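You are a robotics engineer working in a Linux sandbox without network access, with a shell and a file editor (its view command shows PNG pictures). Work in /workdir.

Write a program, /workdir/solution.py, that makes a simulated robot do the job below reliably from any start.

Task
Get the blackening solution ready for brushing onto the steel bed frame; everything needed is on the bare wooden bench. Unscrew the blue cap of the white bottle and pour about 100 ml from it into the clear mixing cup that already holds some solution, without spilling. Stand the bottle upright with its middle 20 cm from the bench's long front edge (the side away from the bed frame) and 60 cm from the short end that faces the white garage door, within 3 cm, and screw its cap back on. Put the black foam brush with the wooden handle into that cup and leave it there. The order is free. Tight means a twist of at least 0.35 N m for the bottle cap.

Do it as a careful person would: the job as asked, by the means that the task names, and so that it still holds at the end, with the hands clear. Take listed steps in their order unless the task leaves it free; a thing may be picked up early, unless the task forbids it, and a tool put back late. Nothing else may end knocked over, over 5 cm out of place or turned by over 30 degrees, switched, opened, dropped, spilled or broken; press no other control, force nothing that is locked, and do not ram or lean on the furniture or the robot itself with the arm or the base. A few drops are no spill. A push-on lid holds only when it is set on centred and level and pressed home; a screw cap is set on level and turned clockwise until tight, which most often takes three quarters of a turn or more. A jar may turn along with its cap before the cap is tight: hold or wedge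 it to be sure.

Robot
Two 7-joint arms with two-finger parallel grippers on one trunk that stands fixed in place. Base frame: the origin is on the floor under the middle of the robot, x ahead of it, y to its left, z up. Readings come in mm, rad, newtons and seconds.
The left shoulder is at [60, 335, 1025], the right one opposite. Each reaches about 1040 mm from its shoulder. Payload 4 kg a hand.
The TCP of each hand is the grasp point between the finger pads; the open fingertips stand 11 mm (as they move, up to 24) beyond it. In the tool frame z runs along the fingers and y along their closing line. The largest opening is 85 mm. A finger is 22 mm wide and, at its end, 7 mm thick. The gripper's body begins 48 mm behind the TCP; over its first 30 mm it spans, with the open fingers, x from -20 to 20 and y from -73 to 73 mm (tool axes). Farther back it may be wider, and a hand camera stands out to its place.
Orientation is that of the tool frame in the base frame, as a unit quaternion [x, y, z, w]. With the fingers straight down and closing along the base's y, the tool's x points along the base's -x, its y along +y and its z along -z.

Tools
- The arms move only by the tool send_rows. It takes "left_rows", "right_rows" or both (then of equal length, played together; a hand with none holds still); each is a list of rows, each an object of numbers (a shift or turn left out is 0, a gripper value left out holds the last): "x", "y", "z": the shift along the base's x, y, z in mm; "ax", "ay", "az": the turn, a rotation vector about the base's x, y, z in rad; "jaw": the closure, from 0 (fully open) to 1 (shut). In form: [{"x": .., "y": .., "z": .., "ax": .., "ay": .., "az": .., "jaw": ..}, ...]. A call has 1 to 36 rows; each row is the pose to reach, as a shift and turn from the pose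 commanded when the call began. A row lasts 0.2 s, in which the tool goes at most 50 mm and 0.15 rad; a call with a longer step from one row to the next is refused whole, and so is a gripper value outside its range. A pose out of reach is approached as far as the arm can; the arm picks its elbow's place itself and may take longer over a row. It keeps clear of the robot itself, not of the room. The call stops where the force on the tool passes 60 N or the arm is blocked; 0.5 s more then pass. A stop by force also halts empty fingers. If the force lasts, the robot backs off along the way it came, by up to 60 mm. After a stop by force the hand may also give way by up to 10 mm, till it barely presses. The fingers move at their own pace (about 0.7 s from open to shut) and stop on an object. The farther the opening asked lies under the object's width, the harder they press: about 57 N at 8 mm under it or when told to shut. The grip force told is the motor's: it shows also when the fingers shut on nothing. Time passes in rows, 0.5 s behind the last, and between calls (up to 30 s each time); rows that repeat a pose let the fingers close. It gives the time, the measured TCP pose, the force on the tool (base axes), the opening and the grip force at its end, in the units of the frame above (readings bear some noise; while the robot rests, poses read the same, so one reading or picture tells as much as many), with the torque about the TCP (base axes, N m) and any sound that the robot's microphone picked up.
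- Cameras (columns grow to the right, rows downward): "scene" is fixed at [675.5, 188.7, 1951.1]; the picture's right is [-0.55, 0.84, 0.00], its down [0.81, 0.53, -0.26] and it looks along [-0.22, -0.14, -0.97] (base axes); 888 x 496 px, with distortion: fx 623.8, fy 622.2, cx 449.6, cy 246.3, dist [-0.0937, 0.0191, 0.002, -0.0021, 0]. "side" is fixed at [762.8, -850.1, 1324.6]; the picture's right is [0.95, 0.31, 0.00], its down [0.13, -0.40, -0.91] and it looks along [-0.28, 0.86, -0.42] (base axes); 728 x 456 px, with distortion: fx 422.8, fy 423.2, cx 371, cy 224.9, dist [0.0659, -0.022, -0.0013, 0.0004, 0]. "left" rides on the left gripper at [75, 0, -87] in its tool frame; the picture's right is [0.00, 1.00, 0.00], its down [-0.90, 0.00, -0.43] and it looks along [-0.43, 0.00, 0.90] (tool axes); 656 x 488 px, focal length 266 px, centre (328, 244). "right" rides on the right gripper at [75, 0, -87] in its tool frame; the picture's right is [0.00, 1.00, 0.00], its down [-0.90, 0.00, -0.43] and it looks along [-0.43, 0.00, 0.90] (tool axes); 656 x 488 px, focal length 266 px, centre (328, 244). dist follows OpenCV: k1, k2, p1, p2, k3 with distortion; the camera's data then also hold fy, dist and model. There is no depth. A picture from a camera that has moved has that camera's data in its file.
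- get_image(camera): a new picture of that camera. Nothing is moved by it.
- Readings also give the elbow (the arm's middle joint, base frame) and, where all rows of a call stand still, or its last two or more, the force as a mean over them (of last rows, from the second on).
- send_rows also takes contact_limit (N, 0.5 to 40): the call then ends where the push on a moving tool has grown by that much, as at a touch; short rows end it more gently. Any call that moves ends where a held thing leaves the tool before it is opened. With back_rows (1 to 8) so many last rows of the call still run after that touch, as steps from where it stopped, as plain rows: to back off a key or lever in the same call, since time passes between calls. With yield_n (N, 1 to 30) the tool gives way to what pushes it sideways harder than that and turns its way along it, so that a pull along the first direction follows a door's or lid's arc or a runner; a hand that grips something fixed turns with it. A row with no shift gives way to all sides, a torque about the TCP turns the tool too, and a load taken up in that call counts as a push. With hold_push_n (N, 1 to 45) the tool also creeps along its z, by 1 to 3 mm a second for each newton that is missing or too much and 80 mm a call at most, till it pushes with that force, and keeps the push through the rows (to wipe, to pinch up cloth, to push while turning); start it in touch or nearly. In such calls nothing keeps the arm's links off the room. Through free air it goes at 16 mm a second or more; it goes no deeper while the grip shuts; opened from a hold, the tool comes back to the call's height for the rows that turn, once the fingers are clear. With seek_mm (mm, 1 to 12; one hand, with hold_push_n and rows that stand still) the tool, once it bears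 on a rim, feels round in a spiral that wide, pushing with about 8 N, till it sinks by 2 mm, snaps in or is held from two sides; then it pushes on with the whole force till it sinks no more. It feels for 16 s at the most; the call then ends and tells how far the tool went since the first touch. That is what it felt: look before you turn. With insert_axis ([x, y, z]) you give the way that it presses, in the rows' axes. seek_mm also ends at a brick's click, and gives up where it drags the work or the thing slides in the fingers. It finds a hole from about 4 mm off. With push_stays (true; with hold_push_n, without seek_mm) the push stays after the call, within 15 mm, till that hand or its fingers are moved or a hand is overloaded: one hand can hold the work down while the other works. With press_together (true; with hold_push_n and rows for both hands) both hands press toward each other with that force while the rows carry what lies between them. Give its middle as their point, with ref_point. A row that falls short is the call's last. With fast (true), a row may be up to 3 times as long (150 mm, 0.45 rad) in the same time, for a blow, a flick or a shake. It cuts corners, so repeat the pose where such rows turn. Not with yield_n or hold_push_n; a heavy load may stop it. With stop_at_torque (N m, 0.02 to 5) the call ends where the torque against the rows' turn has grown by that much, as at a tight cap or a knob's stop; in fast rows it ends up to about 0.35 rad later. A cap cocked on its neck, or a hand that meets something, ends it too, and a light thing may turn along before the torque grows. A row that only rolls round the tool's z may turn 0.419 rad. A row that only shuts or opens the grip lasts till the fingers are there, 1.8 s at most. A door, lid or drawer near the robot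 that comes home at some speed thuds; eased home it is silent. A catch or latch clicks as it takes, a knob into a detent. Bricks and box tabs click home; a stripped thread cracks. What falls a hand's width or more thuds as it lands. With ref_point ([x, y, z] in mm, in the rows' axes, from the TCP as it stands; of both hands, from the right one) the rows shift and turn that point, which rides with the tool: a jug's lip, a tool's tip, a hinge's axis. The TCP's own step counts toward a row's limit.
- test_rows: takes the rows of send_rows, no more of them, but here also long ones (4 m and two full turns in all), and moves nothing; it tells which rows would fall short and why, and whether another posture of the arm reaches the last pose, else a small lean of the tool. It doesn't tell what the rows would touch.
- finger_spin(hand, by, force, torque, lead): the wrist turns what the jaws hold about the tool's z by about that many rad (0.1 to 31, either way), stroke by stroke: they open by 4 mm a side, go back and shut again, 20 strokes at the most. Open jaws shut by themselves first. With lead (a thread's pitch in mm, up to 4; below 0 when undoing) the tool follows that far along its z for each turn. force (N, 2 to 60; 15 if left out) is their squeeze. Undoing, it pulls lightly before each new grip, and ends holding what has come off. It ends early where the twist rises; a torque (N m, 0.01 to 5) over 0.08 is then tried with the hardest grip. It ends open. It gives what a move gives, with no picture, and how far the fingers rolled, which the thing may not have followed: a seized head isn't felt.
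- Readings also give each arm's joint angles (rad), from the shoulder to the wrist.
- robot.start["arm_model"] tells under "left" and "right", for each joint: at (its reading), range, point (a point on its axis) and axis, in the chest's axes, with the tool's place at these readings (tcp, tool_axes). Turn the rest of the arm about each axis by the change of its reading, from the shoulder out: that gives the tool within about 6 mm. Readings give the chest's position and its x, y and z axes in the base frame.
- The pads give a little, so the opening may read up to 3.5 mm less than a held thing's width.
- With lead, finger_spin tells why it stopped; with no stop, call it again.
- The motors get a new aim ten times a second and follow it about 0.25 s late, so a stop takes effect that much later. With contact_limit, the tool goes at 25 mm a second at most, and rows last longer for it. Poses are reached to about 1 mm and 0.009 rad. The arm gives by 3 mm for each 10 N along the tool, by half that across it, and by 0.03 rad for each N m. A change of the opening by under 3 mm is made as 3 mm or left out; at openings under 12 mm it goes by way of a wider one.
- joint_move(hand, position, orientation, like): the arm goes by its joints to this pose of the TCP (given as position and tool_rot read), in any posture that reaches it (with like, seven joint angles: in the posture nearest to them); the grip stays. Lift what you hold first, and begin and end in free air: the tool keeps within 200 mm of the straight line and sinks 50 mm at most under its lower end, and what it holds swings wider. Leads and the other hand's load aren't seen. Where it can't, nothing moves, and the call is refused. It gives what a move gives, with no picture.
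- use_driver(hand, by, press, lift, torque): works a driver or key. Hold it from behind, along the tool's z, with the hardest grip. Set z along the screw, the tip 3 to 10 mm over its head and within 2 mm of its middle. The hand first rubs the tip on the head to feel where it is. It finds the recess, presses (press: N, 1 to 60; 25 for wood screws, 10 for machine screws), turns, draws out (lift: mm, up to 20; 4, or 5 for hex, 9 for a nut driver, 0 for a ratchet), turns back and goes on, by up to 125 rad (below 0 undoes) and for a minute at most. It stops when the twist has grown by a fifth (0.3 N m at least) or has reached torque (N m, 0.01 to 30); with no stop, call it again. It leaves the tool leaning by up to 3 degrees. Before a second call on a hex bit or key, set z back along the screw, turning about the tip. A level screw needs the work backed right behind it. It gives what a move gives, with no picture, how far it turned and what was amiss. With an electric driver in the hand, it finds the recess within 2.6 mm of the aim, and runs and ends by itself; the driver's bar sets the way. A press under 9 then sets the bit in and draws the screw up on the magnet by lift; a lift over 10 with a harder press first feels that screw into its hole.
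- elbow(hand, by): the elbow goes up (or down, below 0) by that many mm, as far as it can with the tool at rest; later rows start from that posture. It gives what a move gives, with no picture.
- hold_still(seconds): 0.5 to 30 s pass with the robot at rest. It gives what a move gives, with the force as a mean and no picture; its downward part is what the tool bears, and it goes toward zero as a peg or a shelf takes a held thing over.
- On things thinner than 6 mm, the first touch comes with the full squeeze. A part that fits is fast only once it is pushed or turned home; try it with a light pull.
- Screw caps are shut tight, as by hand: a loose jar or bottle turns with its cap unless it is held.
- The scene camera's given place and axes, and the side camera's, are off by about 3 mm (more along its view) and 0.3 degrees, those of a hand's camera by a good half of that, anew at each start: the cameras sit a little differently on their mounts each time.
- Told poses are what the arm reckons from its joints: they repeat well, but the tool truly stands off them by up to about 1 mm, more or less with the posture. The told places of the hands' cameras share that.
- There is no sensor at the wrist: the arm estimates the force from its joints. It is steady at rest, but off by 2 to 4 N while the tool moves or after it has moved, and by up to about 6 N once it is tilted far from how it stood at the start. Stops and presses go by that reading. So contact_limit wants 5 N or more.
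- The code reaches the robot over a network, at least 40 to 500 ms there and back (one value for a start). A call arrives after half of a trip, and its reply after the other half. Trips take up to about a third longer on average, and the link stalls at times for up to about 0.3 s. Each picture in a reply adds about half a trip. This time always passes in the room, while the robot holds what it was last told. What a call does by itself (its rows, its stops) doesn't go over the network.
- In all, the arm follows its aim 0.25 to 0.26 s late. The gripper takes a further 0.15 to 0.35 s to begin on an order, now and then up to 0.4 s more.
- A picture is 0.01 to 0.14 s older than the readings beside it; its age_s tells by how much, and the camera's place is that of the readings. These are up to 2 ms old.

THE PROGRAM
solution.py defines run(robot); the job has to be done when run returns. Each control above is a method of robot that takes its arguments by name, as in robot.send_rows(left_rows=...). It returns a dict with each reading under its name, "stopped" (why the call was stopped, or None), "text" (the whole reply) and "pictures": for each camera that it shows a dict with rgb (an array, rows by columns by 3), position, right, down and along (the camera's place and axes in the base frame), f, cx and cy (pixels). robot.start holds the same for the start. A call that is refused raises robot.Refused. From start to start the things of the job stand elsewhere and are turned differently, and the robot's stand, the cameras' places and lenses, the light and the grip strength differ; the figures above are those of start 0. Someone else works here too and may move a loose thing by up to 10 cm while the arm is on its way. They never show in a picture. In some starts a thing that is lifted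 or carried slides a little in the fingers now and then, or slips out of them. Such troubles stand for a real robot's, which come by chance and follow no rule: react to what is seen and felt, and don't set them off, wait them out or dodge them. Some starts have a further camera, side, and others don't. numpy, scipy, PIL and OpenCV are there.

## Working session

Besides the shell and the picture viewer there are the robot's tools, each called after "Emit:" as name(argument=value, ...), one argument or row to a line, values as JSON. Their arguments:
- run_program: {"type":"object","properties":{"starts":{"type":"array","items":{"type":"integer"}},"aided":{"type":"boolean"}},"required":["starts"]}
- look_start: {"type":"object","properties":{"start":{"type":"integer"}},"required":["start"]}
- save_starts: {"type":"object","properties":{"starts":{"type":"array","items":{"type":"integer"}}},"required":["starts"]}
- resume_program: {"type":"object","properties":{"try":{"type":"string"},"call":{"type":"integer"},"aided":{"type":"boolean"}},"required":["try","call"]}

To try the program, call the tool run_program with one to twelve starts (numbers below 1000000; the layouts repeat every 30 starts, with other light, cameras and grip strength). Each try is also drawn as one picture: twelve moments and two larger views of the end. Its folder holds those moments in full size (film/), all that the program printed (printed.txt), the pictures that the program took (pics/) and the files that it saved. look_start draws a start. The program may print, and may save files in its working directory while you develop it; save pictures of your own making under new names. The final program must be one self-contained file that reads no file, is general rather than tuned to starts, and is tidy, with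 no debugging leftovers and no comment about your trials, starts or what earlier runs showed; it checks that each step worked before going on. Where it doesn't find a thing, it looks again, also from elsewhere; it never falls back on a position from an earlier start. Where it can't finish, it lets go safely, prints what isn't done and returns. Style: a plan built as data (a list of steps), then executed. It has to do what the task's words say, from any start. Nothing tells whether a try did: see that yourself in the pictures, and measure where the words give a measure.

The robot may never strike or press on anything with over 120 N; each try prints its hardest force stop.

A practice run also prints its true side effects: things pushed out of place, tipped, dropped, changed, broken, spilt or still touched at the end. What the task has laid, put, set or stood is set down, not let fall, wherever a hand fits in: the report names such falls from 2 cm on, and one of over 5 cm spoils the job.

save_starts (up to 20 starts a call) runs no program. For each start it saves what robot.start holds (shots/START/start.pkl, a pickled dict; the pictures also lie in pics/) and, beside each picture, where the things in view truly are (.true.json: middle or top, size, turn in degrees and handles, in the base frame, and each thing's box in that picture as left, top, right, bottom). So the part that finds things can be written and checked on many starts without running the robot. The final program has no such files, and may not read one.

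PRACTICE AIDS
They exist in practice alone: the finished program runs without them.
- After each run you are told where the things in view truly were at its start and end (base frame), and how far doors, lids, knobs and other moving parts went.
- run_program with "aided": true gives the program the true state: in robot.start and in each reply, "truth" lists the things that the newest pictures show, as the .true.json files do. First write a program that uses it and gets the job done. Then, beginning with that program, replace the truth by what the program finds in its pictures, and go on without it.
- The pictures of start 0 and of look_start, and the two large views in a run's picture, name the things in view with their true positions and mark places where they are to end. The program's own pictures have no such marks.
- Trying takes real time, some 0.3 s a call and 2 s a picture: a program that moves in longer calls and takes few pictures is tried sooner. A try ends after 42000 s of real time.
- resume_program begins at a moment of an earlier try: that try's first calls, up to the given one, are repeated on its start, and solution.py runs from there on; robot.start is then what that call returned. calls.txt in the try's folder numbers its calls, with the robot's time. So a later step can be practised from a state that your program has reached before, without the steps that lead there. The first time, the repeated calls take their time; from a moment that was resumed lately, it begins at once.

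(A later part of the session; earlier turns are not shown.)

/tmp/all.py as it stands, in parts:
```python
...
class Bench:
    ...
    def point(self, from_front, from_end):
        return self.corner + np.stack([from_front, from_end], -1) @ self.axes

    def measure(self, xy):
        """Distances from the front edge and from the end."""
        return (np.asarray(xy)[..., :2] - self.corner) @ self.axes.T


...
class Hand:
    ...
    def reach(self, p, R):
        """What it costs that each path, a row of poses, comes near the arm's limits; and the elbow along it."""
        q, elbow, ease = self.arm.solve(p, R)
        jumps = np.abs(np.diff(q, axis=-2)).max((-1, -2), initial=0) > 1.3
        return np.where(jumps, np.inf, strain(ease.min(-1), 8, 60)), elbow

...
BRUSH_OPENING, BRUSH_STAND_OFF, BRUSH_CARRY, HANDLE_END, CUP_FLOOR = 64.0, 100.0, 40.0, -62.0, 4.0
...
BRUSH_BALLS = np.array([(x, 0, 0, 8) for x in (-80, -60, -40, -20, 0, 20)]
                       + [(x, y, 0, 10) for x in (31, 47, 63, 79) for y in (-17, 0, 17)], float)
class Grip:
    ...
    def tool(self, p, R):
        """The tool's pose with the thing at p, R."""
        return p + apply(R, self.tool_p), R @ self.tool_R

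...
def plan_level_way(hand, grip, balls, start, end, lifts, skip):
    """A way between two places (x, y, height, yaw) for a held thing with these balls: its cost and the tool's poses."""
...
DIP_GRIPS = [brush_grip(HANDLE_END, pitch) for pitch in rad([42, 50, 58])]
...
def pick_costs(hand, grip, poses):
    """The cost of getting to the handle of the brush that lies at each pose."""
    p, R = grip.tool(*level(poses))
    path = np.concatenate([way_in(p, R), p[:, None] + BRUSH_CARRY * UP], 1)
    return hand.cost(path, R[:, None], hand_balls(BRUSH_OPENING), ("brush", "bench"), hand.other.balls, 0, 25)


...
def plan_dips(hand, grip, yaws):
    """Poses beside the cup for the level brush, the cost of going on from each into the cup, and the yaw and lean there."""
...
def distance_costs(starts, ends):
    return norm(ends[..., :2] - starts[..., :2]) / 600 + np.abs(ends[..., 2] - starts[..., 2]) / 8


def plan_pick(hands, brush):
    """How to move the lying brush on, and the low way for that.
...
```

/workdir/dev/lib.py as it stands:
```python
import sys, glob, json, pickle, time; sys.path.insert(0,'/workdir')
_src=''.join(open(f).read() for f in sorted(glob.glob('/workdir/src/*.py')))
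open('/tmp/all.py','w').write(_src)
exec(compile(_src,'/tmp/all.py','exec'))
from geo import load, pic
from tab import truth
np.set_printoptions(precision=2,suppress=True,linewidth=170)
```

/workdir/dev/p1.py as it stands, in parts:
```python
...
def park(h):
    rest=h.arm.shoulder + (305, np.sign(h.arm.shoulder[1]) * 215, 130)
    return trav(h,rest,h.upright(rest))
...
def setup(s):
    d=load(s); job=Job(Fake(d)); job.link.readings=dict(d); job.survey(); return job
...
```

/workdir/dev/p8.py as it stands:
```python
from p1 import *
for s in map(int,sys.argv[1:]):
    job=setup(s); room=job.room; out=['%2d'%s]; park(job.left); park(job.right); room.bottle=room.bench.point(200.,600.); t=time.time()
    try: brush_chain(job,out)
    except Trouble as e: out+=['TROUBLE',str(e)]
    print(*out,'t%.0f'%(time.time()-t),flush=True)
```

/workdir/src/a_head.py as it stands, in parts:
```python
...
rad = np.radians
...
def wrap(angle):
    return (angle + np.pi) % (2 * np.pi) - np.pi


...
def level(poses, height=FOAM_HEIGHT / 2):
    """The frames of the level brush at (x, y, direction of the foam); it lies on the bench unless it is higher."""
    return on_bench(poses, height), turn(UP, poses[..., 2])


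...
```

```bash
cd /workdir && cat dev/mont.py; python3 dev/mont.py 2 shots/2/pics/000_scene.png shots/7/pics/000_scene.png shots/13/pics/000_scene.png shots/20/pics/000_scene.png; python3 dev/p8.py 2 7 13 20
```

```text
import sys, cv2, numpy as np
def mont(files,out,cols=3,size=(656,488)):
    ims=[]
    for f in files:
        im=cv2.imread(f); s=min(size[0]/im.shape[1],size[1]/im.shape[0])
        im=cv2.resize(im,None,fx=s,fy=s,interpolation=cv2.INTER_AREA)
        c=np.zeros((size[1],size[0],3),np.uint8); c[:im.shape[0],:im.shape[1]]=im[:size[1],:size[0]]
        cv2.putText(c,f.split('/')[-1][:-4],(5,18),0,0.6,(0,255,255),2); ims.append(c)
    while len(ims)%cols: ims.append(np.zeros_like(ims[0]))
    cv2.imwrite(out,np.vstack([np.hstack(ims[i:i+cols]) for i in range(0,len(ims),cols)]))
if __name__=='__main__': mont(sys.argv[2:],'/workdir/pics/z.png',int(sys.argv[1]))
 2 
     brush plan 2.44 right along -62 pitch 90 roll 1 [-37.14  61.16  -2.09] RELAY 0.3(0,0,1.3) 0.3(0,0,0.9) 
     brush plan 2.06 right along 0 pitch 90 roll 1 [0. 0. 0.] RELAY 0.3(0,0,0.8) 0.3(0,0,0.8) 
     brush plan 2.06 right along 0 pitch 90 roll 1 [0. 0. 0.] RELAY 0.3(0,0,0.8) 0.3(0,0,0.8) TROUBLE no dip t1
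 7 
     brush plan 2.24 right along 0 pitch 90 roll 1 [-26.08 -31.46   1.05] RELAY 0.6(0,0,4.8) 0.2(0,0,0.7) 
     brush plan 2.04 right along 0 pitch 90 roll 1 [0. 0. 0.] RELAY 0.2(0,0,0.7) 0.2(0,0,0.7) 
     brush plan 2.04 right along 0 pitch 90 roll 1 [0. 0. 0.] RELAY 0.2(0,0,0.7) 0.2(0,0,0.7) TROUBLE no dip t2
13 
     brush plan 2.58 right along 0 pitch 90 roll 1 [ 9.18 45.5  -1.75] RELAY 0.3(0,0,1.6) 0.2(0,0,0.7) 
     brush plan 2.29 right along 0 pitch 90 roll 1 [0. 0. 0.] RELAY 0.2(0,0,0.7) 0.2(0,0,0.7) 
     brush plan 2.29 right along 0 pitch 90 roll 1 [0. 0. 0.] RELAY 0.2(0,0,0.7) 0.2(0,0,0.7) TROUBLE no dip t1
20 
     brush plan 1.74 left along -66 pitch 58 roll 1 [ 26.49 412.68   1.75] ('at', array([129.95, 395.47]), 'yaw 57 spin 40 lean -14') 0.6(0,50,2.5) 0.2(50,0,0.7) t1
```

View /workdir/pics/z.png

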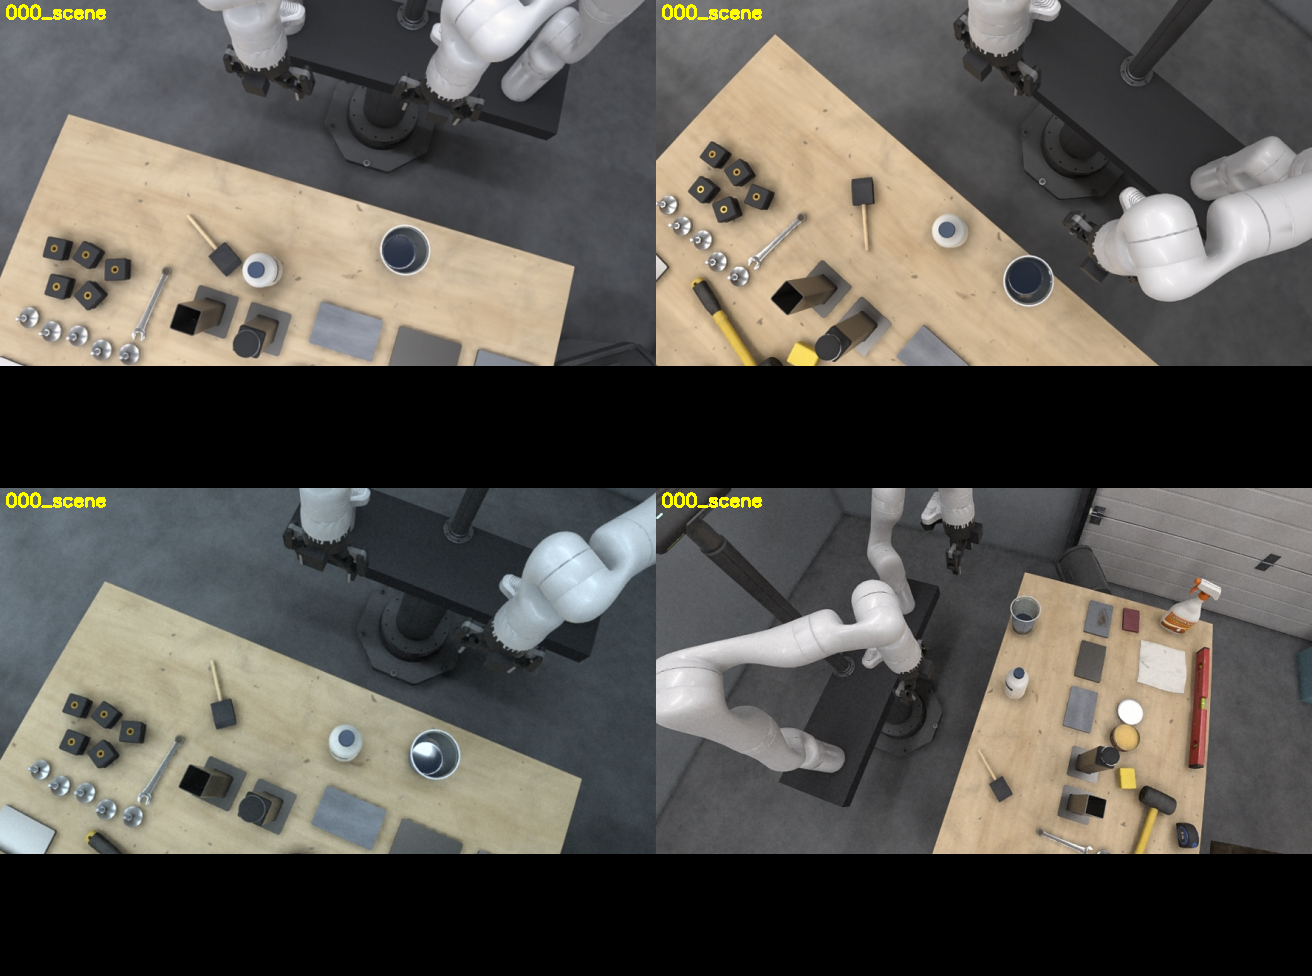

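```bash
cd /workdir/dev && cat > /tmp/q1.py <<'E'
import sys; sys.path.insert(0,'/workdir/dev')
from p1 import *
for s in (2,7,13):
    job=setup(s); room=job.room; park(job.left); park(job.right); room.bottle=room.bench.point(200.,600.)
    for _ in range(2):
        move,way=plan_pick(job.hands,room.brush); room.brush=move.end
    brush=room.brush; print(s,'brush',room.bench.measure(brush),np.degrees(wrap(brush[2])),'cup',room.bench.measure(room.cup),'front',room.bench.corner)
    yaws=brush[2]+rad(np.arange(-280,281,20.))
    for hand in job.hands:
        for grip in DIP_GRIPS:
            ends,costs,dips=plan_dips(hand,grip,yaws)
            pc=pick_costs(hand,grip,brush[None]); c=costs+pc+distance_costs(brush,ends)
            if not np.isfinite(c).any(): print('  ',hand.name,'inf',len(ends),pc); continue
            for k in np.argsort(c)[:3]:
                straight=brush+np.linspace(0,1,9)[:,None]*(ends[k]-brush)
                r=hand.reach(*grip.tool(*level(straight,BRUSH_CARRY)))[0]
                w=plan_level_way(hand,grip,BRUSH_BALLS,np.insert(brush,2,BRUSH_CARRY),np.insert(ends[k],2,BRUSH_CARRY),[BRUSH_CARRY],("brush","bench"))[0]
                print('  ',hand.name,'%.2f pick %.2f dip %.2f reach %.2f way %.2f'%(c[k],pc[0],costs[k],r,w),room.bench.measure(ends[k]),np.degrees(ends[k,2]-brush[2]))
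E
python3 /tmp/q1.py
```

```text
2 brush [160. 790.] -59.24212007649068 cup [ 89.49 423.14] front [504.53 545.86]
   left 1.51 pick 0.01 dip 0.50 reach inf way inf [143.62 216.05] -20.000000000000004
   left 1.62 pick 0.01 dip 0.66 reach inf way inf [123.55 250.65] -20.000000000000004
   left 1.83 pick 0.01 dip 0.84 reach inf way inf [ 73.58 237.14] -20.000000000000004
   left 1.45 pick 0.01 dip 0.44 reach 0.00 way inf [143.62 216.05] -20.000000000000004
   left 1.62 pick 0.01 dip 0.67 reach 0.00 way inf [123.55 250.65] -20.000000000000004
   left 1.64 pick 0.01 dip 0.62 reach 0.00 way inf [103.96 236.81] -39.99999999999999
   left 1.53 pick 0.01 dip 0.52 reach 0.00 way inf [143.62 216.05] -20.000000000000004
   left 1.60 pick 0.01 dip 0.58 reach 0.00 way inf [103.96 236.81] -39.99999999999999
   left 1.65 pick 0.01 dip 0.56 reach 0.00 way inf [104.05 196.81] -39.99999999999999
   right inf 0 [0.01]
   right inf 0 [0.01]
   right inf 0 [0.01]
7 brush [160. 850.] -73.62203650271044 cup [ 48.79 432.93] front [506.2  555.03]
   left 1.99 pick 0.50 dip 0.65 reach 0.00 way inf [164.14 349.01] 0.0
   left 2.02 pick 0.50 dip 0.56 reach 0.00 way inf [145.4 279. ] 0.0
   left 2.20 pick 0.50 dip 0.66 reach 0.00 way inf [104.36 259.01] -19.99999999999998
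   left 1.50 pick 0.01 dip 0.41 reach 0.00 way inf [124.37 224.38] -19.99999999999998
   left 1.55 pick 0.01 dip 0.71 reach 0.00 way inf [164.14 349.01] 0.0
   left 1.56 pick 0.01 dip 0.61 reach 0.00 way inf [145.4 279. ] 0.0
   left 1.44 pick 0.00 dip 0.36 reach 0.00 way inf [124.37 224.38] -19.99999999999998
   left 1.62 pick 0.00 dip 0.58 reach 0.00 way inf [104.36 259.01] -19.99999999999998
   left 1.62 pick 0.00 dip 0.65 reach 0.00 way inf [140.96 295.63] -19.99999999999998
   right 3.50 pick 0.50 dip 2.27 reach inf way inf [ 43.19 660.25] 159.99999999999997
   right 3.59 pick 0.50 dip 2.27 reach inf way inf [ 43.19 660.25] -200.0
   right 3.79 pick 0.50 dip 2.54 reach inf way inf [ 73.4  656.88] -180.0
   right 2.43 pick 0.01 dip 1.70 reach inf way inf [ 43.19 660.25] 159.99999999999997
   right 2.51 pick 0.01 dip 1.70 reach inf way inf [ 43.19 660.25] -200.0
   right 2.81 pick 0.01 dip 2.06 reach inf way inf [ 73.4  656.88] -180.0
   right 2.14 pick 0.00 dip 1.42 reach inf way 0.83 [ 43.19 660.25] 159.99999999999997
   right 2.20 pick 0.00 dip 1.46 reach inf way inf [ 73.4  656.88] -180.0
   right 2.20 pick 0.00 dip 1.46 reach inf way 0.79 [ 73.4  656.88] 179.99999999999994
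13 brush [160. 850.] -60.19055387492894 cup [101.24 376.51] front [504.07 500.54]
   left 1.79 pick 0.00 dip 0.67 reach inf way inf [136.26 203.67] -20.000000000000004
   left 1.82 pick 0.00 dip 0.67 reach inf way inf [ 86.26 190.3 ] -20.000000000000004
   left 1.86 pick 0.00 dip 0.64 reach inf way inf [ 86.24 150.3 ] -20.000000000000004
   left 1.75 pick 0.00 dip 0.63 reach 0.00 way inf [136.26 203.67] -20.000000000000004
   left 1.81 pick 0.00 dip 0.62 reach 0.00 way inf [116.65 190.38] -40.00000000000001
   left 1.84 pick 0.00 dip 0.69 reach 0.00 way inf [ 86.26 190.3 ] -20.000000000000004
   left 1.68 pick 0.00 dip 0.49 reach 0.00 way inf [116.65 190.38] -40.00000000000001
   left 1.77 pick 0.00 dip 0.65 reach 0.00 way inf [136.26 203.67] -20.000000000000004
   left 1.82 pick 0.00 dip 0.70 reach 0.00 way inf [127.66 179.33] 0.0
   right inf 0 [0.]
   right inf 0 [0.]
   right inf 0 [0.]
```

```bash
cd /workdir && grep -H "MOVED" runs/*/notes.txt | cut -c1-150 | head -40; for r in 010_start18 010_start2 010_start24 010_start25 010_start26 010_start27 010_start29 010_start3 010_start5 013_start20 013_start0 013_start10 014_start0 014_start7; do echo $r $(ls runs/$r/pics/*.png | tail -5 | xargs -n1 basename); done
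```

```text
runs/009_start13/notes.txt:MOVED brush [ 654.73 -394.93    0.7 ] [ 625.15 -306.85    0.67]
runs/010_start25/notes.txt:MOVED brush [ 671.66 -295.06    1.43] [ 730.83 -306.95    1.47]
runs/010_start3/notes.txt:MOVED brush [ 718.71 -272.49    4.32] [ 720.29 -259.25    4.32]
runs/011_start10/notes.txt:MOVED brush [ 669.42 -249.86    2.97] [ 665.83 -288.45    2.91]
runs/011_start25/notes.txt:MOVED brush [ 670.37 -292.08    1.44] [ 673.37 -293.05    1.35]
runs/012_start10/notes.txt:MOVED brush [ 669.36 -249.96    2.97] [ 669.99 -212.64    2.94]
runs/012_start25/notes.txt:MOVED brush [ 670.26 -292.11    1.44] [ 648.95 -285.82    1.43]
runs/012_start25/notes.txt:MOVED brush [ 648.95 -285.82    1.43] [ 618.35 -376.01    1.55]
runs/012_start25/notes.txt:MOVED brush [ 618.35 -376.01    1.55] [ 600.52 -375.08    1.51]
runs/012_start25/notes.txt:MOVED brush [ 600.52 -375.08    1.51] [ 566.94 -457.86    1.41]
runs/012_start28/notes.txt:MOVED brush [ 760.81 -257.27    4.26] [ 743.69 -199.43    4.34]
runs/013_start12/notes.txt:MOVED brush [ 675.32 -307.82    4.85] [ 682.4  -368.78    4.85]
runs/014_start25/notes.txt:MOVED cup [599.09 322.3 ] [641.85 300.13]
010_start18 204_right.png 206_scene.png 210_right.png 215_scene.png 216_scene.png
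010_start2 199_right.png 201_scene.png 205_right.png 210_scene.png 211_scene.png
010_start24 194_right.png 196_scene.png 200_right.png 204_scene.png 205_scene.png
010_start25 258_right.png 260_scene.png 264_right.png 268_scene.png 269_scene.png
010_start26 187_right.png 189_scene.png 193_right.png 198_scene.png 199_scene.png
010_start27 201_right.png 203_scene.png 207_right.png 211_scene.png 212_scene.png
010_start29 205_right.png 207_scene.png 211_right.png 215_scene.png 216_scene.png
010_start3 211_right.png 213_scene.png 217_right.png 222_scene.png 223_scene.png
010_start5 200_right.png 202_scene.png 206_right.png 209_scene.png 210_scene.png
013_start20 108_scene.png 109_left.png 111_scene.png 116_left.png 121_scene.png
013_start0 072_scene.png 073_left.png 075_scene.png 080_left.png 084_scene.png
013_start10 092_scene.png 093_left.png 095_scene.png 100_left.png 103_scene.png
014_start0 132_scene.png 133_left.png 135_scene.png 139_left.png 143_scene.png
014_start7 153_scene.png 154_left.png 156_scene.png 160_left.png 164_scene.png
```

```bash
cd /workdir/runs && python3 ../dev/mont.py 3 010_start18/pics/210_right.png 010_start2/pics/205_right.png 010_start24/pics/200_right.png 013_start20/pics/116_left.png 013_start0/pics/080_left.png 014_start7/pics/160_left.png 013_start20/pics/109_left.png 010_start2/pics/199_right.png 010_start24/pics/194_right.png; cat 014_start25/notes.txt | cut -c1-200 | tail -40
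```

```text
left travel [ 642.59 -302.56  983.5 ] cost 2.39 50.0 0.0 2 [0.83 1.25 0.   0.   0.   1.51 3.14]
joint_move refused [ 0.81  0.81 -0.05  0.91  0.11  0.97  1.19] [0.83 1.25 0.   0.   0.   1.51 3.14]
posture off [ 0.82  1.25 -0.36  0.03  0.36  1.49  3.08] [0.83 1.25 0.   0.   0.   1.51 3.14]
swing stopped None [ 611.4 -268.9  969.2] [ 642.59 -302.56  983.5 ]
X LOST in travel the left arm was stopped on its way (out of reach)
t 67 ===== take the brush
left travel [ 642.59 -302.56  983.5 ] cost 1.79 0.0 0.0 1 [0.83 1.25 0.   0.   0.   1.51 3.14]
joint_move refused [ 0.82  1.25 -0.36  0.03  0.36  1.49  3.08] [0.83 1.25 0.   0.   0.   1.51 3.14]
posture off [ 0.8   1.28 -1.75  0.12  1.75  1.5   3.06] [0.83 1.25 0.   0.   0.   1.51 3.14]
swing stopped None [ 610.5 -269.1  968.7] [ 642.59 -302.56  983.5 ]
X LOST in travel the left arm was stopped on its way (out of reach)
t 76 ===== dip the brush
t 76 cup far [599.29 321.96] 0.66
dip left 0.6442072000073709 2.722713633111154 0.0
left travel [ 599.09  322.3  1102.5 ] cost 2.72 0.0 0.0 1 [-0.09  0.3   0.    1.4  -0.2   1.12 -2.57]
joint_move refused [ 0.8   1.28 -1.75  0.12  1.75  1.5   3.06] [ 0.35  0.79 -0.87  0.76  0.77  1.31  0.24]
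posture off [ 0.33  1.11 -1.94  0.74  1.8   1.73  0.11] [ 0.35  0.79 -0.87  0.76  0.77  1.31  0.24]
t 96 bottle far [688.64 114.85] 0.21
t 96 cup far [599.53 322.47] 0.70
bare at cup 0.00
left stopped: stopped in row 10 (left hand): the force on the tool changed by as much as was asked; the commanded pose now lies on the row's line, as far along as the tool got [ 599.2  322.  1065. ] [
TROUBLE the brush has met something over the cup
t 99 ===== dip the brush
t 99 cup far [599.96 320.82] 0.59
dip left 0.6442072000073709 2.722713633111154 0.0
left travel [ 599.09  322.3  1102.5 ] cost 0.50 110.0 50.0 1 [-0.09  0.29  0.    1.24 -0.19  1.27 -2.61]
t 104 bottle far [690.02 107.44] 0.21
t 104 cup far [599.29 322.45] 0.70
bare at cup 0.00
t 109 bottle far [791.19  48.61] 0.17
t 109 cup far [607.85 317.96] 0.66
bare at cup 0.00
dipped False [-0.49 -0.    0.5 ] 10.1
left travel [ 365.17  544.99 1154.7 ] cost 0.23 50.0 0.0 1 [-0.61  0.14  0.    1.36  0.    1.64 -2.39]
t 123 bottle far [791.16  48.61] 0.18
t 123 cup far [641.85 300.13] 0.68
MOVED cup [599.09 322.3 ] [641.85 300.13]
dipped score -0.00
t 123 brush far [ 896.83 -244.01    2.04] 0.45
t 123 END
```

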